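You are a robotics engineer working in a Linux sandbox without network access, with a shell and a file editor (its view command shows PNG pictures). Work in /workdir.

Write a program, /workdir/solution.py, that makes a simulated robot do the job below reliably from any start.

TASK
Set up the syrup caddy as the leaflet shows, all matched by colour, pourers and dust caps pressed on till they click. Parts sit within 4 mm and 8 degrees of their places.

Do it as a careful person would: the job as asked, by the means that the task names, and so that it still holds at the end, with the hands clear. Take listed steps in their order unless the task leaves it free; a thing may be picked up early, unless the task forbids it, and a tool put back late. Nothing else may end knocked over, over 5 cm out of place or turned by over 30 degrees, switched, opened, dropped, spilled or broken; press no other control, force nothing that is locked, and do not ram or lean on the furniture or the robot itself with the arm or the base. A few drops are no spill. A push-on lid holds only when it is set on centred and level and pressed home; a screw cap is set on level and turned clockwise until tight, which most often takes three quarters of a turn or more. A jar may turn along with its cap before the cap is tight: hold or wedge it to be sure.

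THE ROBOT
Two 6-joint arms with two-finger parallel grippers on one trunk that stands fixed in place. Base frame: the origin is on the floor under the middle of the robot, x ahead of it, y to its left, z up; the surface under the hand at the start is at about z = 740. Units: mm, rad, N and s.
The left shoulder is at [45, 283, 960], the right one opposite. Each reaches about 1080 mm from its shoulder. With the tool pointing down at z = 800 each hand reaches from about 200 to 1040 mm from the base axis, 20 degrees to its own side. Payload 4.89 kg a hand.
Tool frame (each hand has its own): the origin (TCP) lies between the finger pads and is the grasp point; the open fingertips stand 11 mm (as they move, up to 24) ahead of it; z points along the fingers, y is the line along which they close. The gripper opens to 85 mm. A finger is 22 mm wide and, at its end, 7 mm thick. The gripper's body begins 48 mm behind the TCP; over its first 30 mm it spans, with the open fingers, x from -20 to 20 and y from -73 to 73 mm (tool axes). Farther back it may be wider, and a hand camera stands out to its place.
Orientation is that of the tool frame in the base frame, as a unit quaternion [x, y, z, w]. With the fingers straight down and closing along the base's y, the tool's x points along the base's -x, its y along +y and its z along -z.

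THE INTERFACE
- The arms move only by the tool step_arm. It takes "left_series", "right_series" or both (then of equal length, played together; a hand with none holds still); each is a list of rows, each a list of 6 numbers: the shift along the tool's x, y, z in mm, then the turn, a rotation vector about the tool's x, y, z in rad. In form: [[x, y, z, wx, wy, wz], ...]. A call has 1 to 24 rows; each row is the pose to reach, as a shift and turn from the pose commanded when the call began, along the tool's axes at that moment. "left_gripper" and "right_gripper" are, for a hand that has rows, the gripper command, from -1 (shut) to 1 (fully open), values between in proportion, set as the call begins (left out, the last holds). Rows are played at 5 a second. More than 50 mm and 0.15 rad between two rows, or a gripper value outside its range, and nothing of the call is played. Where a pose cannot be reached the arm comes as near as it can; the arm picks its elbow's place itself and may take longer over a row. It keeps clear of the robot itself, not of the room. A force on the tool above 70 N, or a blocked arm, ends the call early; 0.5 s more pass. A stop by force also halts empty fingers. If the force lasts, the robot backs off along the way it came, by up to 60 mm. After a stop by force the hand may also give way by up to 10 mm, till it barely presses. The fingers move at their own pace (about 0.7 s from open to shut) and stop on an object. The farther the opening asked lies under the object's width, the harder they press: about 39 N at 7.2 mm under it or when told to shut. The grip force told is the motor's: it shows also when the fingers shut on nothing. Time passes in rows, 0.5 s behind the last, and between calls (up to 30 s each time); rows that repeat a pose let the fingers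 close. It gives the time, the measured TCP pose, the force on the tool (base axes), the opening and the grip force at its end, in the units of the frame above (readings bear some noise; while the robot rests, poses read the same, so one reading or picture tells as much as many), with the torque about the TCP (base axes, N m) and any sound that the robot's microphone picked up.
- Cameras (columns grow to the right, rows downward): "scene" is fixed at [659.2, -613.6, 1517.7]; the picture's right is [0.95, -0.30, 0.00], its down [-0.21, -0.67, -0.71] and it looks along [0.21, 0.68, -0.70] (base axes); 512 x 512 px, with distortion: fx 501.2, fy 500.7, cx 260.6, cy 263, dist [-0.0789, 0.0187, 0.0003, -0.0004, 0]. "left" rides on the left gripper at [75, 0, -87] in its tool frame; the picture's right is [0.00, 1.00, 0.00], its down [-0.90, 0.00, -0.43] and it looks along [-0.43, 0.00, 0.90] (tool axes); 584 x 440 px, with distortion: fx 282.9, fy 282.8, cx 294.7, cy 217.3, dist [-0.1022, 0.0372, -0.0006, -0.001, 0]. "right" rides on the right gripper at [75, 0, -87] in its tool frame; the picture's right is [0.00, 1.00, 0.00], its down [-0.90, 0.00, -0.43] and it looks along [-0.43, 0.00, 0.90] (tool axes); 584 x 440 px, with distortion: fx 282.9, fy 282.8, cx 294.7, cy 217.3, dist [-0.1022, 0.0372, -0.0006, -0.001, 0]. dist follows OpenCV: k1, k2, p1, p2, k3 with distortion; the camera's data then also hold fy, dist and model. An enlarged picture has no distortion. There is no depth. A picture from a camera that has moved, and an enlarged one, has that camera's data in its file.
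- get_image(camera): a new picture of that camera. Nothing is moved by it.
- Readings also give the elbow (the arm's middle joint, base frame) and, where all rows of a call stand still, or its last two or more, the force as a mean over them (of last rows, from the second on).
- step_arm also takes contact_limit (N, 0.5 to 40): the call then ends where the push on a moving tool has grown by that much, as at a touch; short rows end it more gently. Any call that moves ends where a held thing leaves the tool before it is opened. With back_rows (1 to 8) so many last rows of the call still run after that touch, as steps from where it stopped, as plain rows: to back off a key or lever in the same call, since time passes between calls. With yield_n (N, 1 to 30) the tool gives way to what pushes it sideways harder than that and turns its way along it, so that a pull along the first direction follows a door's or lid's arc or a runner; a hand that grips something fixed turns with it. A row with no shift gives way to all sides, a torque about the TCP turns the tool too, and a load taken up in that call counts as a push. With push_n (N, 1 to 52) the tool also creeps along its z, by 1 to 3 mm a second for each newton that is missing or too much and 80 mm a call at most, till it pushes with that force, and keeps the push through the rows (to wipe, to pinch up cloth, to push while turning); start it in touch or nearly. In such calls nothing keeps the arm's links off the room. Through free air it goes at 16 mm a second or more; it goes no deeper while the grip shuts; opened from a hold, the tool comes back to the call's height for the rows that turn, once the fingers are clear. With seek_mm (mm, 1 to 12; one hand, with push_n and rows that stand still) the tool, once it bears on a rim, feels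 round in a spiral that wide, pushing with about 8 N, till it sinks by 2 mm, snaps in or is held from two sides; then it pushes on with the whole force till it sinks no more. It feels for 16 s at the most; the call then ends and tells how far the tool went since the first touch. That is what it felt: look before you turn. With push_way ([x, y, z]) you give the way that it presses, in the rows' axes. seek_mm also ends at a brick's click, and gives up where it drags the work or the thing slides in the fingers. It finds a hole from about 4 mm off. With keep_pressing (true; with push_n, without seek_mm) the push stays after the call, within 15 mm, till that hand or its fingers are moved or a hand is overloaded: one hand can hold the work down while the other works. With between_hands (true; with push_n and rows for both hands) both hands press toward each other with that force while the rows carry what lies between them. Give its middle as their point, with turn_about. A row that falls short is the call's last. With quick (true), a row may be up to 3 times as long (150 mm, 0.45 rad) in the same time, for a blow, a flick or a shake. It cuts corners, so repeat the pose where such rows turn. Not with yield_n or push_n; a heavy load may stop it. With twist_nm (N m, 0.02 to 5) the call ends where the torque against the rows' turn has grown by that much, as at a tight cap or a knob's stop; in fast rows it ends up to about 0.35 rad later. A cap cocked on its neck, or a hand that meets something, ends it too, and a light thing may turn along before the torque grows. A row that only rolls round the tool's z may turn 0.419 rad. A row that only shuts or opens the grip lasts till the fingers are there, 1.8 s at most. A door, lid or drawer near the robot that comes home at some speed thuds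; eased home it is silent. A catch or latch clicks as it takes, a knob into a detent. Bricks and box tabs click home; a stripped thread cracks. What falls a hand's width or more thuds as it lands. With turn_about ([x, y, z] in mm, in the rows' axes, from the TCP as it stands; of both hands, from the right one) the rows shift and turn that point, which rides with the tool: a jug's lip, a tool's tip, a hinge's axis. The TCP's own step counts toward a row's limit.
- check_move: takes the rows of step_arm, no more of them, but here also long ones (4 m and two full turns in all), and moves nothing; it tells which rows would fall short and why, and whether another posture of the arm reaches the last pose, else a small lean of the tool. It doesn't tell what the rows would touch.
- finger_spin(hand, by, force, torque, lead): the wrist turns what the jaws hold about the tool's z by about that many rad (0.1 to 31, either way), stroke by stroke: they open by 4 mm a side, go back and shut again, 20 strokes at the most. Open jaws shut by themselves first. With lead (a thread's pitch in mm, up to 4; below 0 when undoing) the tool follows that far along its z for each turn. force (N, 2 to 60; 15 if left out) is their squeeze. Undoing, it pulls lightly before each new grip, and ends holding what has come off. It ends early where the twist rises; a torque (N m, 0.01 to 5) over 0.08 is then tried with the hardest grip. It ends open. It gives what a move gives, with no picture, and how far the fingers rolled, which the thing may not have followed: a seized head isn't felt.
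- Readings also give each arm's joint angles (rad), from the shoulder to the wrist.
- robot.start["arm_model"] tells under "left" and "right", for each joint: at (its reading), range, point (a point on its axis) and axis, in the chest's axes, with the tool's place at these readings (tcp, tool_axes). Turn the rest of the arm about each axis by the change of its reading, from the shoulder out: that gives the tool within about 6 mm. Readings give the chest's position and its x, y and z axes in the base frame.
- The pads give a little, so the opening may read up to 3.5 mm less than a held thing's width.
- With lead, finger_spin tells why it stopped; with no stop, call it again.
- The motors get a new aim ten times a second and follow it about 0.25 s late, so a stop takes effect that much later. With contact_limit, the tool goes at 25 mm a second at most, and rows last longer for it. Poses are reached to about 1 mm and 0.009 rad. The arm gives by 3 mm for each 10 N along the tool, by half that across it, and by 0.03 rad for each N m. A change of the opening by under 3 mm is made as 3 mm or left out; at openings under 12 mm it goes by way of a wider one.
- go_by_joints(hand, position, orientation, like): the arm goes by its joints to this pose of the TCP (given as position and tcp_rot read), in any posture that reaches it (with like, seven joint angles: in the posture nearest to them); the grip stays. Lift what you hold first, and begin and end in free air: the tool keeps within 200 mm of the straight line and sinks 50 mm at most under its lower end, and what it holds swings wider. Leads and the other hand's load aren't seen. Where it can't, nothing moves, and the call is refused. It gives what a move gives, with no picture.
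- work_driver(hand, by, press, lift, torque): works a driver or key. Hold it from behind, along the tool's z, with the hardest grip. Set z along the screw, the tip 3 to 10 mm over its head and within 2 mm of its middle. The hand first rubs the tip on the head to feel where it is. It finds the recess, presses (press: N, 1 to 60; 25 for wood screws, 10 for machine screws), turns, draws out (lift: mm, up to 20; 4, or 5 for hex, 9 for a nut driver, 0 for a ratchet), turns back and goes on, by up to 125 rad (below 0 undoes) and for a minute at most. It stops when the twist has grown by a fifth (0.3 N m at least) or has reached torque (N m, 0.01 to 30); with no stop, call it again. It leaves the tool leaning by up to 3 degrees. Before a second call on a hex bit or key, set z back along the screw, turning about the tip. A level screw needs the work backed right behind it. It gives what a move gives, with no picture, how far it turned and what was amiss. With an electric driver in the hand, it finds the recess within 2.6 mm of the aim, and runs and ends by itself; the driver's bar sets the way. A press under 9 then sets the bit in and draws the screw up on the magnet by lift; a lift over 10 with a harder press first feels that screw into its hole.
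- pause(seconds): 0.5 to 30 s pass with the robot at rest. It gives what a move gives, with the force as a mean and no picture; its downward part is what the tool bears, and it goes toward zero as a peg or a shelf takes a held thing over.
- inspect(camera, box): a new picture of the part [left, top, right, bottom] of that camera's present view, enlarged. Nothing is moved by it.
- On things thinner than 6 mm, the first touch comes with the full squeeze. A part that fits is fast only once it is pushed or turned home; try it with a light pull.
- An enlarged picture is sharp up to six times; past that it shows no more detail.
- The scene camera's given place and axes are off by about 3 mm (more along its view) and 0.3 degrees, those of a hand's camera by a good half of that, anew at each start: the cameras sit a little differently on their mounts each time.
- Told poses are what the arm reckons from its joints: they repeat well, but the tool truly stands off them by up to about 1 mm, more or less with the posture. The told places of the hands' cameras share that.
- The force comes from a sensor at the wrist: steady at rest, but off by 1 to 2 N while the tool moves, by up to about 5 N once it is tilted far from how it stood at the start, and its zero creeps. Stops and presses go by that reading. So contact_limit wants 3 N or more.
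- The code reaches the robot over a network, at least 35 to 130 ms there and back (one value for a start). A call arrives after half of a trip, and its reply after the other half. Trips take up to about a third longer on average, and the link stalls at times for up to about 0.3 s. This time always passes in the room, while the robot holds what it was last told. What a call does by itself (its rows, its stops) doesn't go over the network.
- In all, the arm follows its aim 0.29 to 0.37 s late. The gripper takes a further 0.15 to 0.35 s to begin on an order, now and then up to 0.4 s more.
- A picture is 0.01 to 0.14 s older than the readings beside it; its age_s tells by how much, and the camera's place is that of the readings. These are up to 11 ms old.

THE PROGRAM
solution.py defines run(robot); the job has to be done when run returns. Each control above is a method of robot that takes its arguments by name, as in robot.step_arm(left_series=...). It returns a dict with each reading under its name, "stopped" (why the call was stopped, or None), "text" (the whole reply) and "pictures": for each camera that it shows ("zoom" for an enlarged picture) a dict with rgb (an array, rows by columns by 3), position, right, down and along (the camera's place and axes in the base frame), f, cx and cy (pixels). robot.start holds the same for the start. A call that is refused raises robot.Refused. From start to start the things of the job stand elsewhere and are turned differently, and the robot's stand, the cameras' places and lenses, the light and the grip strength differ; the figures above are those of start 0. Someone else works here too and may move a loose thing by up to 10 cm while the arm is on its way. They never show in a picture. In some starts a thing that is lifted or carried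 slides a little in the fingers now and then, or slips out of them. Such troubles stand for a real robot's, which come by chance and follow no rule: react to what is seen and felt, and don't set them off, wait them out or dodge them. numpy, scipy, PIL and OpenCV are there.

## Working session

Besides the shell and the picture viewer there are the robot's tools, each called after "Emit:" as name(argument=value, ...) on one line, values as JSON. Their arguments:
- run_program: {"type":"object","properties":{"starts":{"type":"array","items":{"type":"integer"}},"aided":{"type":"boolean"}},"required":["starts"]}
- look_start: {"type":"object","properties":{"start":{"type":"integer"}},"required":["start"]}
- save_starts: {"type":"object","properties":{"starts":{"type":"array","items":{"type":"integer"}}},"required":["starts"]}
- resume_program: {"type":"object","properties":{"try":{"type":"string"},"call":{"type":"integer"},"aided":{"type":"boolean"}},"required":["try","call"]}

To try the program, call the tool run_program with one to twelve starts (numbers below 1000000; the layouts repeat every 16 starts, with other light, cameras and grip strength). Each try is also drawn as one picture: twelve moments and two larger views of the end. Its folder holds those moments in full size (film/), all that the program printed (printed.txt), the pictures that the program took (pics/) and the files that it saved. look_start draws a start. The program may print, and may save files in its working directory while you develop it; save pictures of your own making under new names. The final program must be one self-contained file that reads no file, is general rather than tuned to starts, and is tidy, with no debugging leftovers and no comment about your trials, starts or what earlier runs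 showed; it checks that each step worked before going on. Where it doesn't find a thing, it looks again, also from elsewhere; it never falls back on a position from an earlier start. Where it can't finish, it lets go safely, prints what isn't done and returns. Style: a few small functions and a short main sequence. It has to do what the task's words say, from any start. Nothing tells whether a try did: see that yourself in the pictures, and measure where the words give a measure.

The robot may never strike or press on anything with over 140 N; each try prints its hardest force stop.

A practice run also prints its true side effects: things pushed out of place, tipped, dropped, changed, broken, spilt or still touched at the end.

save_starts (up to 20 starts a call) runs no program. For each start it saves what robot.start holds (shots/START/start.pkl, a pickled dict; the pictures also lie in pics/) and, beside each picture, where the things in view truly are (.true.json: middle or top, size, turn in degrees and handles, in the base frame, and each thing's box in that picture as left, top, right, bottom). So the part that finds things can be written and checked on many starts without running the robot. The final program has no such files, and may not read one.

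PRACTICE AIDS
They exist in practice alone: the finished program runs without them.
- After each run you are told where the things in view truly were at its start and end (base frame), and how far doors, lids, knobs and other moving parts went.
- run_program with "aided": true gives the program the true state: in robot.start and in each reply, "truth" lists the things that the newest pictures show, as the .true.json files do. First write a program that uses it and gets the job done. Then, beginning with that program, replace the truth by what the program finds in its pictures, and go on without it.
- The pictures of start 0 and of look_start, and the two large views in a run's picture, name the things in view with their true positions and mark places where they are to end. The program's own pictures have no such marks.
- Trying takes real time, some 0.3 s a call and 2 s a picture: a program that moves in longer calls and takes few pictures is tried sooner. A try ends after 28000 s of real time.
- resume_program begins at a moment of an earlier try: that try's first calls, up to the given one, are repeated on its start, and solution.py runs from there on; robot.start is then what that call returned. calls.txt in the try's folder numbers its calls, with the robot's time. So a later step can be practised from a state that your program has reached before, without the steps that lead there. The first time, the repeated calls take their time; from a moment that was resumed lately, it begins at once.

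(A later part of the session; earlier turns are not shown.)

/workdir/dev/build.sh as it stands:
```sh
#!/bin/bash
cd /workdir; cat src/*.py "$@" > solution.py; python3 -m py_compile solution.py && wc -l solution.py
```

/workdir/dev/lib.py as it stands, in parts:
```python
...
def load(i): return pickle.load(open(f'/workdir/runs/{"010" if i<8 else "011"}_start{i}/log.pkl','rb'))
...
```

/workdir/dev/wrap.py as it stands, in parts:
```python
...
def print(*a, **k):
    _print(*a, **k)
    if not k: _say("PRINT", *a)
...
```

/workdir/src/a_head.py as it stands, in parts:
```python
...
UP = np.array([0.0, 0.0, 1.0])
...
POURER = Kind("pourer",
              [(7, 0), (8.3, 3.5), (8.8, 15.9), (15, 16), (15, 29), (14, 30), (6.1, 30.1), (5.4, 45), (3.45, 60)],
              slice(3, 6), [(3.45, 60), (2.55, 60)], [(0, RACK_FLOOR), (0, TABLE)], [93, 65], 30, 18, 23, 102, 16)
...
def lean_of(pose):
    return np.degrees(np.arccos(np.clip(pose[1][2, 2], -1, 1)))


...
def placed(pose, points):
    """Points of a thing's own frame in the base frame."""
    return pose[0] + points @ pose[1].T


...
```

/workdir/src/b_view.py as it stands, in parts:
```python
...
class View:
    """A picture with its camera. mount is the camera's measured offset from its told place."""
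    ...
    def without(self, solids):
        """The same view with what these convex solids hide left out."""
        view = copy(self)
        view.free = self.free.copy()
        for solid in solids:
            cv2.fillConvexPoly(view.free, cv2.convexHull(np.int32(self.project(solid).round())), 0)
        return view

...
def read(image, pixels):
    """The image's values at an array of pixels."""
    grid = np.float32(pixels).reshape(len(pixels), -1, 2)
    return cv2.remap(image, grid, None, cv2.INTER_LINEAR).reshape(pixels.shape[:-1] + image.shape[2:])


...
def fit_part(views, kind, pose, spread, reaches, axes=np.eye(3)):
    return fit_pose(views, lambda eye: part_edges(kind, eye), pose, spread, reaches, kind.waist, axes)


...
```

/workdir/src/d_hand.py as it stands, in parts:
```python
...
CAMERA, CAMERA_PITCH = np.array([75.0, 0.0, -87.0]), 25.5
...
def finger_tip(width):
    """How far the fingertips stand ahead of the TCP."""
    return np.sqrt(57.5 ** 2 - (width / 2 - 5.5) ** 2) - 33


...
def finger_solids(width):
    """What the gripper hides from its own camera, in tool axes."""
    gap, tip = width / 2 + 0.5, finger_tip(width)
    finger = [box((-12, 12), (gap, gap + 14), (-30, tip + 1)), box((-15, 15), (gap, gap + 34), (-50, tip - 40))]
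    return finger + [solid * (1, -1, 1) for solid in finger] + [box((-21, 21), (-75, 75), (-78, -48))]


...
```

View /workdir/runs/020_start28/film.png

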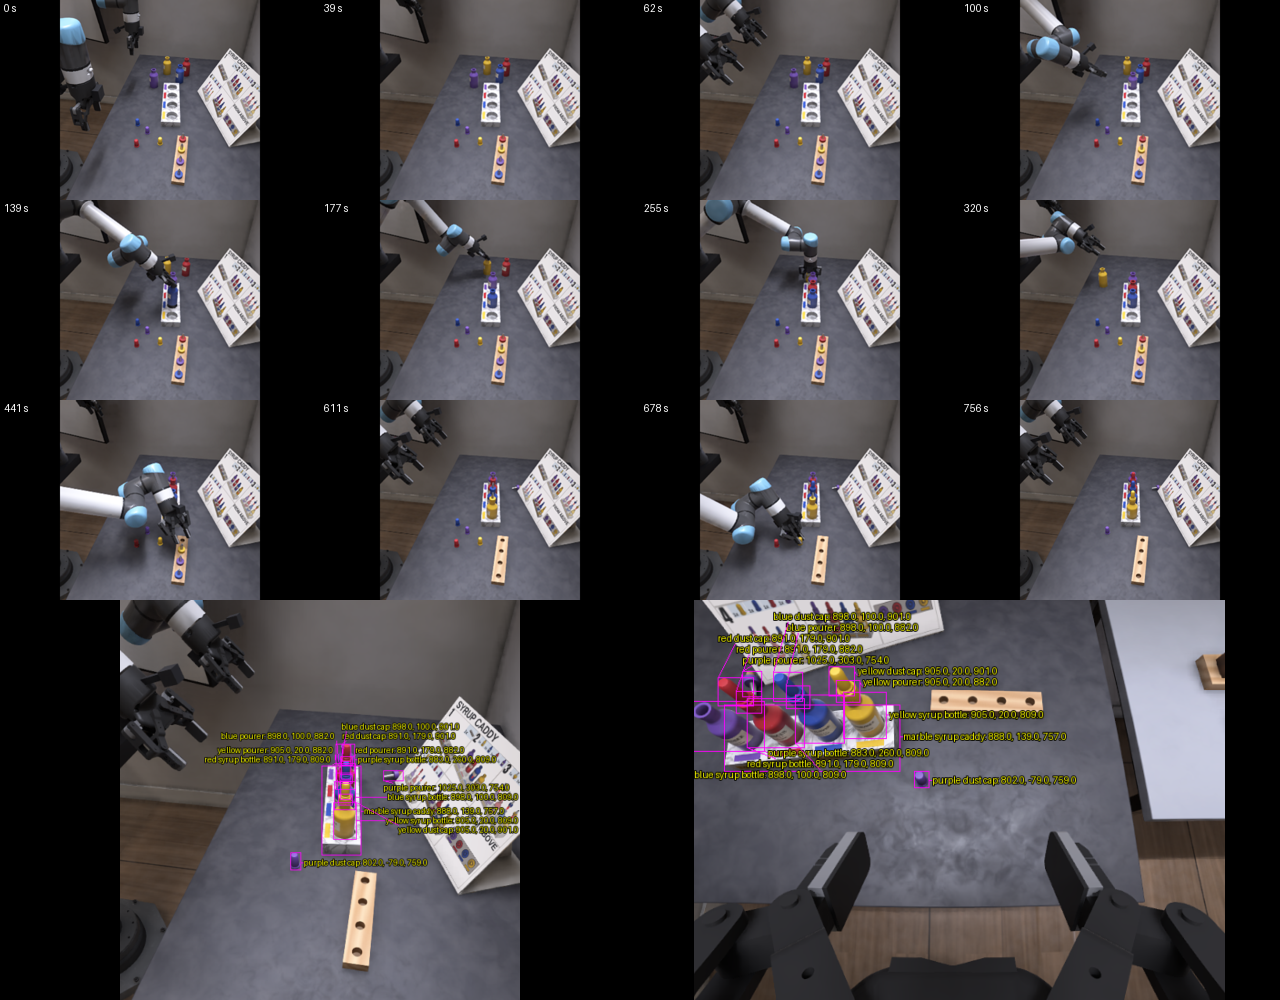

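```bash
cd /workdir; ls runs/020_start28 runs/020_start28/film; ls runs/020_start28/pics | wc -l; head -5 runs/020_start28/calls.txt; grep -n -i "stop\|left the" runs/020_start28/calls.txt | grep -v "changed by as much" | head -20; cat dev/lib.py
```

```text
runs/020_start28:
calls.txt
film
film.png
pics
printed.txt
solution.py

runs/020_start28/film:
00_0s.png
01_39s.png
02_62s.png
03_100s.png
04_139s.png
05_177s.png
06_255s.png
07_320s.png
08_441s.png
09_611s.png
10_678s.png
11_756s.png
310
1 3.7 s step_arm
2 7.3 s step_arm
3 11.0 s step_arm
4 14.7 s step_arm
5 14.7 s get_image
import pickle,time,sys,glob
exec(''.join(open(f).read() for f in sorted(glob.glob('/workdir/src/*.py'))))
np.set_printoptions(precision=2,suppress=True,linewidth=220)
def _box(x,y0,y1,z0,z1): return np.array(list(product((-x,x),(y0,y1),(z0,z1))),float)
def _tip(w): return np.sqrt(57.5**2-(w/2-5.5)**2)-33
def cover(e):
    w=e['w']/2;tip=_tip(e['w'])
    B=[_box(12,s*(w+1),s*(w+14),-30,tip+1) for s in(-1,1)]+[_box(15,s*(w+1),s*(w+34),-50,tip-40) for s in(-1,1)]+[_box(21,-75,75,-78,-48)]
    return [e['p']+b@e['R'].T for b in B]
def tcaddy(e):
    t=e['T']['marble syrup caddy'];return np.array(t['centre'])+17*UP,turned((t['yaw']+90)*UP)
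M=pickle.load(open('/workdir/dev/mounts.pkl','rb'))
KN={'bottle':(BOTTLE,'syrup bottle'),'pourer':(POURER,'pourer'),'cap':(CAP,'dust cap')}
def true(e,kind,col):
    K,n=KN[kind];t=e['T'][col+' '+n];return np.array(t['centre'])-K.height/2*UP,t
def nominal(e,K): return e['p']+e['R']@[-11,0,_tip(K.width)]-K.grip*UP
def draw(view,edges,pose,col=(0,255,0),im=None):
    im=np.uint8(view.rgb[:,:,::-1]).copy() if im is None else im
    p,R=pose;rows=edges((view.p-p)@R);P=p+rows[:,:3]@R.T;P=P[view.sees(P)]
    for u,v in view.project(P): cv2.circle(im,(int(round(u*4)),int(round(v*4))),3,col,-1,cv2.LINE_AA,2)
    return im
def sheet(ims,cols,sc=.6,name='a'):
    ims=[cv2.resize(i,(int(584*sc),int(440*sc)),interpolation=cv2.INTER_AREA) for i in ims]
    while len(ims)%cols: ims.append(ims[0]*0)
    cv2.imwrite(f'/workdir/pics/{name}.png',np.vstack([np.hstack(ims[i:i+cols]) for i in range(0,len(ims),cols)]))
def load(i): return pickle.load(open(f'/workdir/runs/{"010" if i<8 else "011"}_start{i}/log.pkl','rb'))
def mk(e,i,key='pic'): return View(e[key],M.get((i,e['side']),np.zeros(6))).without(cover(e))
def unsmall(d):
    v=View.__new__(View);v.p,v.R,v.lens,v.dist=d['p'],d['R'],d['lens'],d['dist']
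    v.rgb=np.float32(cv2.imdecode(d['jpg'],1));v.free=np.float32(cv2.imdecode(d['free'],0));return v
def rlog(run,i): return pickle.load(open(f'/workdir/runs/{run:03d}_start{i}/log.pkl','rb'))
KIND={k.name:k for k in KINDS}
def showfit(e,text=''):
    v=unsmall(e['view']);K=KIND[e['kind']]
    im=np.uint8(v.rgb[:,:,::-1]*(0.55+0.45*v.free[...,None])).copy()
    im=draw(v,lambda eye:part_edges(K,eye),e['fit'][0],im=im)
    cv2.putText(im,f"{text} {e['fit'][1]:.2f}",(5,30),0,1,(255,255,255),2);return im
```

```bash
cd /workdir && ls runs/020_start28/pics | grep png | tr '\n' ' '; sed -n '60,140p;270,350p' runs/020_start28/calls.txt | awk '{printf "%s:%s:%s ", $1,$2,substr($4,1,4)}'
```

```text
000_left.png 000_right.png 000_scene.png 007_left.png 008_right.png 009_left.png 010_right.png 015_right.png 020_right.png 024_right.png 031_left.png 036_left.png 041_left.png 046_left.png 047_right.png 048_zoom.png 049_zoom.png 050_zoom.png 051_zoom.png 053_zoom.png 054_zoom.png 055_zoom.png 056_zoom.png 057_zoom.png 058_zoom.png 059_zoom.png 060_zoom.png 065_zoom.png 070_zoom.png 077_zoom.png 078_left.png 079_zoom.png 090_zoom.png 095_left.png 096_right.png 101_zoom.png 106_zoom.png 114_zoom.png 115_left.png 116_zoom.png 127_zoom.png 132_left.png 133_right.png 137_zoom.png 142_zoom.png 152_left.png 153_right.png 154_zoom.png 158_zoom.png 163_zoom.png 170_zoom.png 171_left.png 172_zoom.png 182_zoom.png 187_left.png 188_right.png 192_zoom.png 204_left.png 205_right.png 206_zoom.png 207_zoom.png 208_zoom.png 209_zoom.png 210_zoom.png 211_zoom.png 212_zoom.png 213_zoom.png 214_zoom.png 215_zoom.png 218_left.png 219_right.png 220_zoom.png 221_zoom.png 222_zoom.png 227_zoom.png 234_zoom.png 242_left.png 243_right.png 244_zoom.png 248_zoom.png 253_zoom.png 259_zoom.png 260_left.png 261_zoom.png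 271_zoom.png 276_left.png 277_right.png 281_zoom.png 289_zoom.png 290_zoom.png 301_zoom.png 305_left.png 306_right.png 311_zoom.png 317_zoom.png 318_zoom.png 328_zoom.png 332_left.png 333_right.png 337_zoom.png 346_zoom.png 347_zoom.png 354_zoom.png 355_zoom.png 360_left.png 361_right.png 362_zoom.png 363_zoom.png 364_zoom.png 368_zoom.png 376_zoom.png 377_zoom.png 387_zoom.png 391_left.png 392_right.png 393_left.png 394_right.png 395_left.png 396_right.png 397_left.png 398_right.png 399_left.png 400_right.png 401_left.png 402_right.png 403_left.png 404_right.png 405_left.png 406_right.png 407_left.png 409_right.png 410_left.png 411_right.png 412_left.png 413_right.png 414_left.png 415_right.png 419_zoom.png 424_zoom.png 425_zoom.png 435_zoom.png 439_left.png 440_right.png 444_zoom.png 451_zoom.png 452_zoom.png 461_zoom.png 465_left.png 466_right.png 471_zoom.png 477_zoom.png 478_zoom.png 487_zoom.png 492_left.png 493_right.png 60:81.5:step 61:83.2:step 62:86.7:step 63:86.8:insp 64:86.9:get_ 65:87.0:insp 66:89.2:step 67:90.2:step 68:91.3:step 69:94.0:step 70:95.7:step 71:97.3:step 72:99.6:step 73:100.9:step 74:100.9:insp 75:102.3:step 76:104.9:step 77:108.0:step 78:108.0:get_ 79:108.1:get_ 80:111.9:step 81:114.5:step 82:116.0:step 83:116.0:insp 84:117.9:step 85:120.2:step 86:121.6:step 87:121.7:insp 88:122.9:step 89:125.1:step 90:126.8:step 91:131.8:step 92:136.4:step 93:136.5:insp 94:136.6:get_ 95:136.7:insp 96:138.9:step 97:139.9:step 98:141.0:step 99:143.4:step 100:145.5:step 101:147.2:step 102:149.5:step 103:150.7:step 104:150.8:insp 105:152.1:step 106:154.8:step 107:157.8:step 108:157.9:get_ 109:158.0:get_ 110:161.7:step 111:164.3:step 112:165.8:step 113:165.9:insp 114:167.7:step 115:170.0:step 116:171.4:step 117:171.5:insp 118:172.7:step 119:174.9:step 120:176.8:step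 121:180.0:step 122:181.6:step 123:184.4:step 124:187.4:step 125:187.5:get_ 126:187.5:get_ 127:188.5:insp 128:192.3:step 129:195.0:step 130:196.4:step 131:196.5:insp 132:198.3:step 133:200.6:step 134:202.1:step 135:202.1:insp 136:203.3:step 137:205.6:step 138:207.2:step 139:213.0:step 140:218.4:step 270:442.7:step 271:446.2:step 272:447.9:step 273:452.2:step 274:456.3:step 275:456.4:insp 276:456.5:insp 277:458.7:step 278:459.7:step 279:460.8:step 280:462.9:step 281:465.5:step 282:468.2:step 283:470.1:step 284:471.9:step 285:472.0:insp 286:473.2:step 287:476.1:step 288:479.1:step 289:479.2:get_ 290:479.2:get_ 291:483.5:step 292:486.3:step 293:488.4:step 294:488.4:insp 295:489.7:step 296:493.2:step 297:495.1:step 298:500.0:step 299:504.5:step 300:509.0:step 301:513.5:step 302:513.5:insp 303:513.7:insp 304:515.8:step 305:516.9:step 306:517.9:step 307:519.3:step 308:521.8:step 309:521.8:insp 310:522.0:insp 311:524.1:step 312:525.4:step 313:529.0:step 314:532.1:step 315:532.2:get_ 316:532.2:get_ 317:533.1:insp 318:533.3:insp 319:533.5:insp 320:537.8:step 321:540.9:step 322:542.9:step 323:543.0:insp 324:544.2:step 325:547.9:step 326:549.7:step 327:554.3:step 328:558.5:step 329:562.8:step 330:562.9:insp 331:564.3:insp 332:566.4:step 333:567.5:step 334:568.6:step 335:570.6:step 336:573.3:step 337:576.0:step 338:577.8:step 339:579.7:step 340:579.7:insp 341:580.9:step 342:584.0:step 343:587.1:step 344:587.1:get_ 345:587.2:get_ 346:590.1:get_ 347:590.2:get_ 348:593.1:get_ 349:593.2:get_ 350:596.0:get_ 
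```

```bash
cd /workdir && cat > dev/ps.py <<'E'
import sys,cv2,numpy as np,glob
d=sys.argv[1];ims=[]
for n in sys.argv[2:]:
    f=sorted(glob.glob(f'/workdir/runs/{d}/pics/{int(n):03d}_*.png'))[0]
    im=cv2.resize(cv2.imread(f),(438,330),interpolation=cv2.INTER_AREA);cv2.putText(im,f.split('/')[-1],(5,20),0,.6,(255,255,255),2);ims.append(im)
cols=3 if len(ims)<10 else 4
while len(ims)%cols: ims.append(ims[0]*0)
cv2.imwrite('/workdir/pics/a.png',np.vstack([np.hstack(ims[i:i+cols]) for i in range(0,len(ims),cols)]))
E
python3 dev/ps.py 020_start28 337 346 347 354 355 360 361 362 364
```

```text
(no output)
```

View /workdir/pics/a.png

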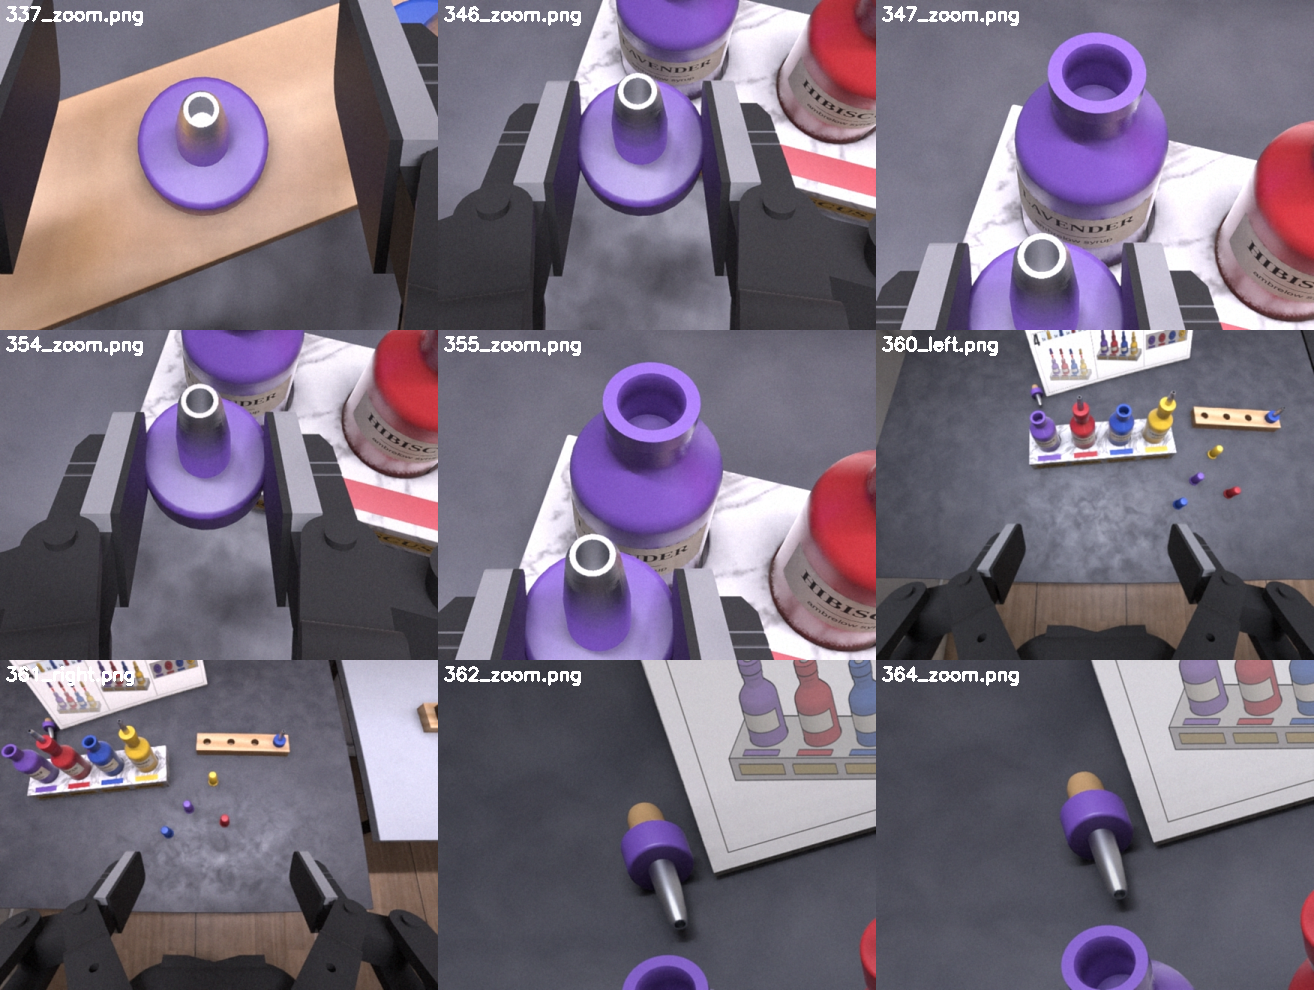

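```bash
cd /workdir && dev/build.sh dev/wrap.py
```

```text
1297 solution.py
```

Emit:
run_program(starts=[28,17,19,20,21,23], aided=true)

```text
start 28: the program ran to its end; ended at 712 s after 399 calls; force stops 0; side effects: none; picture: runs/021_start28/film.png
truly, at the start (base frame, mm): marble syrup caddy middle [888.0, 139.0, 757.0], turned -85.0 degrees; purple syrup bottle middle [767.0, 301.0, 799.0], turned -105.0 degrees; red syrup bottle middle [950.0, 464.0, 799.0], turned -65.0 degrees; blue syrup bottle middle [916.0, 374.0, 799.0], turned -86.0 degrees; yellow syrup bottle middle [826.0, 463.0, 799.0], turned -95.0 degrees; purple pourer middle [965.0, -234.0, 776.0], turned -91.0 degrees; purple dust cap middle [802.0, -79.0, 759.0], turned -86.0 degrees; red pourer middle [967.0, -118.0, 776.0], turned -91.0 degrees; red dust cap middle [770.0, -159.0, 759.0], turned -118.0 degrees; blue pourer middle [964.0, -292.0, 776.0], turned -91.0 degrees; blue dust cap middle [745.0, -34.0, 759.0], turned -71.0 degrees; yellow pourer middle [966.0, -176.0, 776.0], turned -91.0 degrees; yellow dust cap middle [870.0, -133.0, 759.0], turned -69.0 degrees; beech pourer rest middle [965.0, -205.0, 751.0], turned -91.0 degrees
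truly, at the end (base frame, mm): marble syrup caddy middle [888.0, 139.0, 757.0], turned -85.0 degrees; purple syrup bottle middle [883.0, 260.0, 809.0], turned -83.0 degrees; red syrup bottle middle [890.0, 180.0, 809.0], turned -85.0 degrees; blue syrup bottle middle [899.0, 100.0, 809.0], turned -83.0 degrees; yellow syrup bottle middle [906.0, 21.0, 809.0], turned -85.0 degrees; purple pourer middle [883.0, 260.0, 882.0], turned -48.0 degrees; purple dust cap middle [883.0, 260.0, 901.0], turned -103.0 degrees; red pourer middle [890.0, 180.0, 882.0], turned -67.0 degrees; red dust cap middle [890.0, 180.0, 901.0], turned -130.0 degrees; blue pourer middle [899.0, 100.0, 882.0], turned -79.0 degrees; blue dust cap middle [899.0, 100.0, 901.0], turned -83.0 degrees; yellow pourer middle [906.0, 21.0, 882.0], turned -52.0 degrees; yellow dust cap middle [906.0, 21.0, 901.0], turned -57.0 degrees
The caddy is set up.

start 17: the program ran to its end; ended at 671 s after 388 calls; force stops 0; side effects: none; picture: runs/021_start17/film.png
truly, at the start (base frame, mm): marble syrup caddy middle [851.0, 116.0, 757.0], turned -67.0 degrees; purple syrup bottle middle [818.0, 346.0, 799.0], turned -67.0 degrees; red syrup bottle middle [958.0, 489.0, 799.0], turned -111.0 degrees; blue syrup bottle middle [1005.0, 332.0, 799.0], turned -92.0 degrees; yellow syrup bottle middle [821.0, 448.0, 799.0], turned -79.0 degrees; purple pourer middle [917.0, -220.0, 776.0], turned -87.0 degrees; purple dust cap middle [748.0, -143.0, 759.0], turned -85.0 degrees; red pourer middle [911.0, -104.0, 776.0], turned -87.0 degrees; red dust cap middle [789.0, -245.0, 759.0], turned -100.0 degrees; blue pourer middle [920.0, -278.0, 776.0], turned -87.0 degrees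; blue dust cap middle [834.0, -97.0, 759.0], turned -103.0 degrees; yellow pourer middle [914.0, -162.0, 776.0], turned -87.0 degrees; yellow dust cap middle [850.0, -258.0, 759.0], turned -88.0 degrees; beech pourer rest middle [916.0, -191.0, 751.0], turned -87.0 degrees
truly, at the end (base frame, mm): marble syrup caddy middle [851.0, 116.0, 757.0], turned -67.0 degrees; purple syrup bottle middle [809.0, 228.0, 809.0], turned -67.0 degrees; red syrup bottle middle [840.0, 156.0, 809.0], turned -65.0 degrees; blue syrup bottle middle [872.0, 82.0, 809.0], turned -65.0 degrees; yellow syrup bottle middle [904.0, 9.0, 809.0], turned -65.0 degrees; purple pourer middle [809.0, 228.0, 882.0], turned -36.0 degrees; purple dust cap middle [809.0, 228.0, 901.0], turned -95.0 degrees; red pourer middle [840.0, 156.0, 882.0], turned -30.0 degrees; red dust cap middle [840.0, 156.0, 901.0], turned -72.0 degrees; blue pourer middle [872.0, 82.0, 882.0], turned -57.0 degrees; blue dust cap middle [872.0, 82.0, 901.0], turned -115.0 degrees; yellow pourer middle [904.0, 9.0, 882.0], turned -57.0 degrees; yellow dust cap middle [904.0, 9.0, 901.0], turned -100.0 degrees; beech pourer rest middle [916.0, -191.0, 751.0], turned -87.0 degrees
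The caddy is set up.

start 19: the program ran to its end; ended at 709 s after 398 calls; force stops 0; side effects: none; picture: runs/021_start19/film.png
truly, at the start (base frame, mm): marble syrup caddy middle [868.0, 135.0, 757.0], turned -113.0 degrees; purple syrup bottle middle [818.0, 367.0, 799.0], turned -84.0 degrees; red syrup bottle middle [961.0, 448.0, 799.0], turned -87.0 degrees; blue syrup bottle middle [991.0, 365.0, 799.0], turned -100.0 degrees; yellow syrup bottle middle [915.0, 362.0, 799.0], turned -85.0 degrees; purple pourer middle [924.0, -259.0, 776.0], turned -98.0 degrees; purple dust cap middle [793.0, -114.0, 759.0], turned -110.0 degrees; red pourer middle [940.0, -144.0, 776.0], turned -98.0 degrees; red dust cap middle [813.0, -242.0, 759.0], turned -65.0 degrees; blue pourer middle [916.0, -316.0, 776.0], turned -98.0 degrees; blue dust cap middle [777.0, -65.0, 759.0], turned -67.0 degrees; yellow pourer middle [932.0, -201.0, 776.0], turned -98.0 degrees; yellow dust cap middle [851.0, -164.0, 759.0], turned -118.0 degrees; beech pourer rest middle [928.0, -230.0, 751.0], turned -98.0 degrees
truly, at the end (base frame, mm): marble syrup caddy middle [868.0, 135.0, 757.0], turned -113.0 degrees; purple syrup bottle middle [921.0, 243.0, 809.0], turned -114.0 degrees; red syrup bottle middle [890.0, 168.0, 809.0], turned -115.0 degrees; blue syrup bottle middle [858.0, 96.0, 809.0], turned -114.0 degrees; yellow syrup bottle middle [826.0, 23.0, 809.0], turned -113.0 degrees; purple pourer middle [921.0, 243.0, 882.0], turned -35.0 degrees; purple dust cap middle [921.0, 243.0, 901.0], turned -115.0 degrees; red pourer middle [890.0, 168.0, 882.0], turned -36.0 degrees; red dust cap middle [890.0, 168.0, 901.0], turned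 -21.0 degrees; blue pourer middle [858.0, 96.0, 882.0], turned -86.0 degrees; blue dust cap middle [858.0, 96.0, 901.0], turned -65.0 degrees; yellow pourer middle [826.0, 23.0, 882.0], turned -50.0 degrees; yellow dust cap middle [826.0, 23.0, 901.0], turned -107.0 degrees; beech pourer rest middle [928.0, -230.0, 751.0], turned -98.0 degrees
The caddy is set up.

start 20: the program ran to its end; ended at 714 s after 392 calls; force stops 0; side effects: none; picture: runs/021_start20/film.png
truly, at the start (base frame, mm): marble syrup caddy middle [922.0, 129.0, 757.0], turned -96.0 degrees; purple syrup bottle middle [755.0, 250.0, 799.0], turned -95.0 degrees; red syrup bottle middle [1063.0, 450.0, 799.0], turned -81.0 degrees; blue syrup bottle middle [928.0, 351.0, 799.0], turned -83.0 degrees; yellow syrup bottle middle [968.0, 467.0, 799.0], turned -73.0 degrees; purple pourer middle [933.0, -257.0, 776.0], turned -99.0 degrees; purple dust cap middle [763.0, -54.0, 759.0], turned -119.0 degrees; red pourer middle [951.0, -142.0, 776.0], turned -99.0 degrees; red dust cap middle [844.0, -156.0, 759.0], turned -102.0 degrees; blue pourer middle [925.0, -314.0, 776.0], turned -99.0 degrees; blue dust cap middle [851.0, -81.0, 759.0], turned -68.0 degrees; yellow pourer middle [942.0, -200.0, 776.0], turned -99.0 degrees; yellow dust cap middle [807.0, -211.0, 759.0], turned -78.0 degrees
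truly, at the end (base frame, mm): marble syrup caddy middle [922.0, 129.0, 757.0], turned -96.0 degrees; purple syrup bottle middle [942.0, 248.0, 809.0], turned -95.0 degrees; red syrup bottle middle [931.0, 168.0, 809.0], turned -94.0 degrees; blue syrup bottle middle [923.0, 89.0, 809.0], turned -96.0 degrees; yellow syrup bottle middle [915.0, 9.0, 809.0], turned -97.0 degrees; purple pourer middle [942.0, 248.0, 882.0], turned -18.0 degrees; purple dust cap middle [942.0, 248.0, 901.0], turned -125.0 degrees; red pourer middle [931.0, 168.0, 882.0], turned -70.0 degrees; red dust cap middle [931.0, 168.0, 901.0], turned -65.0 degrees; blue pourer middle [923.0, 89.0, 882.0], turned -78.0 degrees; blue dust cap middle [923.0, 89.0, 901.0], turned -69.0 degrees; yellow pourer middle [915.0, 9.0, 882.0], turned -51.0 degrees; yellow dust cap middle [915.0, 9.0, 901.0], turned -67.0 degrees
The caddy is set up.

start 21: the program ran to its end; ended at 735 s after 412 calls; force stops 0; side effects: none; picture: runs/021_start21/film.png
truly, at the start (base frame, mm): marble syrup caddy middle [900.0, 135.0, 757.0], turned -78.0 degrees; purple syrup bottle middle [815.0, 361.0, 799.0], turned -75.0 degrees; red syrup bottle middle [995.0, 440.0, 799.0], turned -75.0 degrees; blue syrup bottle middle [901.0, 355.0, 799.0], turned -97.0 degrees; yellow syrup bottle middle [867.0, 469.0, 799.0], turned -71.0 degrees; purple pourer middle [961.0, -248.0, 776.0], turned -113.0 degrees; purple dust cap middle [752.0, -63.0, 759.0], turned -126.0 degrees; red pourer middle [1006.0, -141.0, 776.0], turned -113.0 degrees; red dust cap middle [770.0, -268.0, 759.0], turned -71.0 degrees; blue pourer middle [939.0, -302.0, 776.0], turned -113.0 degrees; blue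 dust cap middle [813.0, -90.0, 759.0], turned -109.0 degrees; yellow pourer middle [983.0, -195.0, 776.0], turned -113.0 degrees; yellow dust cap middle [806.0, -171.0, 759.0], turned -124.0 degrees; beech pourer rest middle [972.0, -221.0, 751.0], turned -113.0 degrees
truly, at the end (base frame, mm): marble syrup caddy middle [900.0, 135.0, 757.0], turned -78.0 degrees; purple syrup bottle middle [882.0, 253.0, 809.0], turned -78.0 degrees; red syrup bottle middle [899.0, 175.0, 809.0], turned -79.0 degrees; blue syrup bottle middle [915.0, 96.0, 809.0], turned -78.0 degrees; yellow syrup bottle middle [930.0, 18.0, 809.0], turned -79.0 degrees; purple pourer middle [882.0, 253.0, 882.0], turned -71.0 degrees; purple dust cap middle [882.0, 253.0, 901.0], turned -135.0 degrees; red pourer middle [899.0, 175.0, 882.0], turned -68.0 degrees; red dust cap middle [899.0, 175.0, 901.0], turned -60.0 degrees; blue pourer middle [915.0, 96.0, 882.0], turned -96.0 degrees; blue dust cap middle [915.0, 96.0, 901.0], turned -91.0 degrees; yellow pourer middle [930.0, 18.0, 882.0], turned -89.0 degrees; yellow dust cap middle [930.0, 18.0, 901.0], turned -137.0 degrees
the yellow bottle: it slipped in the fingers
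the yellow dust cap: it isn't where it was seen
The caddy is set up.

start 23: the program ran to its end; ended at 760 s after 401 calls; force stops 0; side effects: none; picture: runs/021_start23/film.png
truly, at the start (base frame, mm): marble syrup caddy middle [923.0, 118.0, 757.0], turned -86.0 degrees; purple syrup bottle middle [721.0, 227.0, 799.0], turned -117.0 degrees; red syrup bottle middle [856.0, 345.0, 799.0], turned -110.0 degrees; blue syrup bottle middle [953.0, 399.0, 799.0], turned -71.0 degrees; yellow syrup bottle middle [732.0, 448.0, 799.0], turned -92.0 degrees; purple pourer middle [934.0, -262.0, 776.0], turned -94.0 degrees; purple dust cap middle [720.0, -32.0, 759.0], turned -85.0 degrees; red pourer middle [942.0, -146.0, 776.0], turned -94.0 degrees; red dust cap middle [782.0, -267.0, 759.0], turned -117.0 degrees; blue pourer middle [930.0, -320.0, 776.0], turned -94.0 degrees; blue dust cap middle [813.0, 21.0, 759.0], turned -59.0 degrees; yellow pourer middle [938.0, -204.0, 776.0], turned -94.0 degrees; yellow dust cap middle [859.0, -161.0, 759.0], turned -128.0 degrees; beech pourer rest middle [936.0, -233.0, 751.0], turned -94.0 degrees
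truly, at the end (base frame, mm): marble syrup caddy middle [923.0, 118.0, 757.0], turned -86.0 degrees; purple syrup bottle middle [920.0, 238.0, 809.0], turned -86.0 degrees; red syrup bottle middle [926.0, 157.0, 809.0], turned -86.0 degrees; blue syrup bottle middle [931.0, 78.0, 809.0], turned -86.0 degrees; yellow syrup bottle middle [936.0, -1.0, 809.0], turned -86.0 degrees; purple pourer middle [920.0, 238.0, 882.0], turned -58.0 degrees; purple dust cap middle [920.0, 238.0, 901.0], turned -94.0 degrees; red pourer middle [926.0, 157.0, 882.0], turned -64.0 degrees; red dust cap middle [926.0, 157.0, 901.0], turned -100.0 degrees; blue pourer middle [931.0, 78.0, 882.0], turned -73.0 degrees; blue dust cap middle [931.0, 78.0, 901.0], turned -70.0 degrees; yellow pourer middle [936.0, -1.0, 882.0], turned -55.0 degrees; yellow dust cap middle [936.0, -1.0, 901.0], turned -118.0 degrees
The caddy is set up.
```

```bash
cd /workdir && grep -h "stopped: " runs/021_start*/dev.txt | grep -v "changed by as much" | sed 's/.*stopped/stopped/' | cut -c1-200 | sort | uniq -c; grep -n -B14 -A22 "slipped" runs/021_start21/dev.txt | cut -c1-210; for s in 17 19 20 21 23 28; do echo $s; grep "straighten" runs/021_start$s/dev.txt | awk '{d=$4-$6; if (d>2.5||d<-2.5) print}' | cut -c1-160; done
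```

```text
      1 stopped in row 8 (left hand): the held thing left the tool; the commanded pose is now the measured one heard: None
     48 stopped: None heard: snap
90-[142 t=216] advance the red bottle done True [899.1 175.  808.9] lean 0.0 err [ 1.1  0.  -0.1] yaw -79.0 (1.5s)
91-[147 t=223] survey  (0.7s)
92-[147 t=223] advance ---- the yellow bottle
93-[151 t=232]    fit#29 bottle moved [ 0.5 -0.   0.4] lean 0.0 share 0.89
94-[151 t=232] read_label -160.0 doubt 0.0 (0.0s)
95-[151 t=232] label_turn the yellow bottle -8.3 [867.5 469.8 798.9] lean 0.0 err [ 0.5  0.8 -0.1] yaw -71.0 caddy -78.0 (0.1s)
96-[151 t=232] plan_move the yellow bottle to [930.   19.8 750. ] ease 1.00 left [862.1 465.5 867.3  39.   40. ] [924.   16.3 877.3  30.7  40. ] (0.3s)
97-[155 t=238]    stance#30 bottle moved [-0.4  0.4  0.4] lean 0.0 share 1.00
98-[157 t=241] lower left -0.7 (0.0s)
99-[158 t=243] pick_up the yellow bottle w 27.6 [867.1 470.2 799.3] lean 0.0 err [0.1 0.2 0.3] yaw -71.0 (0.1s)
100-[158 t=243] insert 
101-[158 t=243] plan_route 40 rows, z 881..911 (0.3s)
102-[159 t=245]     step_arm stopped: stopped in row 8 (left hand): the held thing left the tool; the commanded pose is now the measured one heard: None
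103-[159 t=245] FOLLOW left from [861.9 466.1 867.2  39.1  39.9] to [844.8 -14.5 915.3  30.7  40. ] ended [826.  416.2 880.8  38.   40.2] ease 1 1
104:[159 t=245] PRINT the yellow bottle: it slipped in the fingers
105-[159 t=245] free_hand 
106-[159 t=245] free_hand 
107-[165 t=253]    stance#32 bottle moved [-1.1 -1.2 -0.3] lean 0.0 share 0.87
108-[165 t=253] find the yellow bottle [854.8 443.5 798.7] lean 0.0 err [-0.2  0.5 -0.3] yaw -71.0 (0.3s)
109-[165 t=253] survey  (1.0s)
110-[165 t=253] advance ---- the yellow bottle
111-[169 t=262]    fit#33 bottle moved [0.7 0.2 0.2] lean 0.0 share 0.89
112-[169 t=262] read_label -161.0 doubt 0.0 (0.0s)
113-[169 t=262] label_turn the yellow bottle -7.3 [855.4 443.7 798.9] lean 0.0 err [ 0.4  0.7 -0.1] yaw -71.0 caddy -78.0 (0.1s)
114-[169 t=262] plan_move the yellow bottle to [930.1  19.7 750. ] ease 1.00 left [849.4 440.3 867.2  30.   40. ] [923.7  17.1 877.3  22.7  40. ] (0.3s)
115-[173 t=267]    stance#34 bottle moved [-0.5  0.5  0.5] lean 0.0 share 0.99
116-[175 t=271] lower left -0.1 (0.0s)
117-[176 t=273] pick_up the yellow bottle w 27.6 [854.9 444.2 799.3] lean 0.0 err [0.9 1.2 0.3] yaw -71.0 (0.1s)
118-[176 t=273] insert 
119-[176 t=273] plan_route 36 rows, z 881..911 (0.2s)
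120-[179 t=283]    fit#35 bottle moved [0.2 0.1 0.5] lean 0.4 share 0.97
121-[179 t=283] straighten 40.04 from 39.66 [848.8  -5.3 847. ] lean 0.4 err [0.8 0.7 1. ] yaw -79.0 (0.1s)
122-[181 t=283] measure_seat [930.3  19.2 750. ] (0.1s)
123-[185 t=290] lower left 2.3 (0.0s)
124-[190 t=298]    fit#36 bottle moved [ 0.5 -0.6 -0. ] lean 0.0 share 0.69
125-[190 t=298] read_label -168.0 doubt 0.0 (0.0s)
126-[190 t=298] label_turn the yellow bottle -0.4 [930.8  18.6 809. ] lean 0.0 err [ 0.8  0.6 -0. ] yaw -79.0 caddy -78.0 (0.1s)
17
19
20
21
23
28
```

```bash
cd /workdir && cat runs/020_start28/pics/346_zoom.json; echo; cat runs/020_start28/pics/332_left.json; echo; cat runs/020_start28/pics/000_left.json | head -c 600; ls runs/020_start28/pics | grep -c json
```

```text
{"position": [767.3, 232.9, 1034.2], "right": [0.356, -0.9345, 0.0009], "down": [-0.839, -0.32, -0.4402], "along": [0.4117, 0.1559, -0.8979], "f": 746.4, "cx": 283.5, "cy": 49.6, "age_s": 0.018}
{"position": [650.3, 151.6, 1204.8], "right": [-0.0008, -1.0, 0.0048], "down": [-0.9689, -0.0004, -0.2476], "along": [0.2476, -0.0049, -0.9688], "f": 282.9, "cx": 294.7, "cy": 217.3, "fy": 282.8, "dist": [-0.1022, 0.0372, -0.0006, -0.001, 0], "model": "radial", "age_s": 0.046}
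{"position": [599.8, 258.6, 1082.5], "right": [0.0006, 1.0, -0.0013], "down": [0.9032, -0.0, 0.4292], "along": [0.4292, -0.0014, -0.9032], "f": 282.9, "cx": 294.7, "cy": 217.3, "fy": 282.8, "dist": [-0.1022, 0.0372, -0.0006, -0.001, 0], "model": "radial", "age_s": 0.017}155
```

```bash
cd /workdir && cat > dev/t20.py <<'E'
exec(open('/workdir/dev/lib.py').read())
import json
def pic(d,n):
    f=sorted(glob.glob(f'/workdir/runs/{d}/pics/{n:03d}_*.png'))[0]
    j=json.load(open(f[:-4]+'.json'));j['rgb']=cv2.imread(f)[:,:,::-1];return j
Rc=np.array([[0,1,0],[-np.cos(np.radians(25.5)),0,-np.sin(np.radians(25.5))],[-np.sin(np.radians(25.5)),0,np.cos(np.radians(25.5))]]).T
ims=[]
for n in (289,317,346,354,376):
    v=View(pic('020_start28',n),np.zeros(6));R=v.R@Rc.T;p=v.p-R@CAMERA
    v=v.without([placed((p,R),s) for s in finger_solids(29)])
    foot=p+R@(-11,0,finger_tip(30))-18*UP
    best=max((fit_part([v],POURER,(foot+s*R[:,2]-dz*UP,np.eye(3)),(5,5,4,3,3,0),(5,2,1,.5,.3)) for s in (0,4,8) for dz in (0,4)),key=lambda f:f[1])
    (q,Q),sh=best
    print(n,'tcp',p,'tilt',np.degrees(np.arctan2(R[2,0],-R[2,2])).round(1),'foot',q,'shift tool',(q-foot)@R,'lean',lean_of((q,Q)).round(1),sh)
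E
python3 dev/t20.py
```

```text
289 tcp [800.93 165.03 923.15] tilt 39.9 foot [809.1  170.17 880.2 ] shift tool [ 2.05 -2.92  1.32] lean 1.8 0.6991869918699187
317 tcp [810.97  25.46 922.87] tilt 45.8 foot [822.75  25.88 880.95] shift tool [ 1.95 -2.23  1.27] lean 0.2 0.7368421052631579
346 tcp [787.55 240.5  921.39] tilt 51.6 foot [799.26 247.36 880.31] shift tool [ 1.22 -2.26  1.11] lean 0.3 0.7769784172661871
354 tcp [787.44 240.29 921.58] tilt 52.1 foot [806.48 250.69 878.58] shift tool [ 4.46 -2.81  8.62] lean 2.8 0.7482014388489209
376 tcp [805.47 104.99 923.05] tilt 39.9 foot [815.52 106.73 880.73] shift tool [ 2.92 -2.92  1.22] lean 1.8 0.6422764227642277
```

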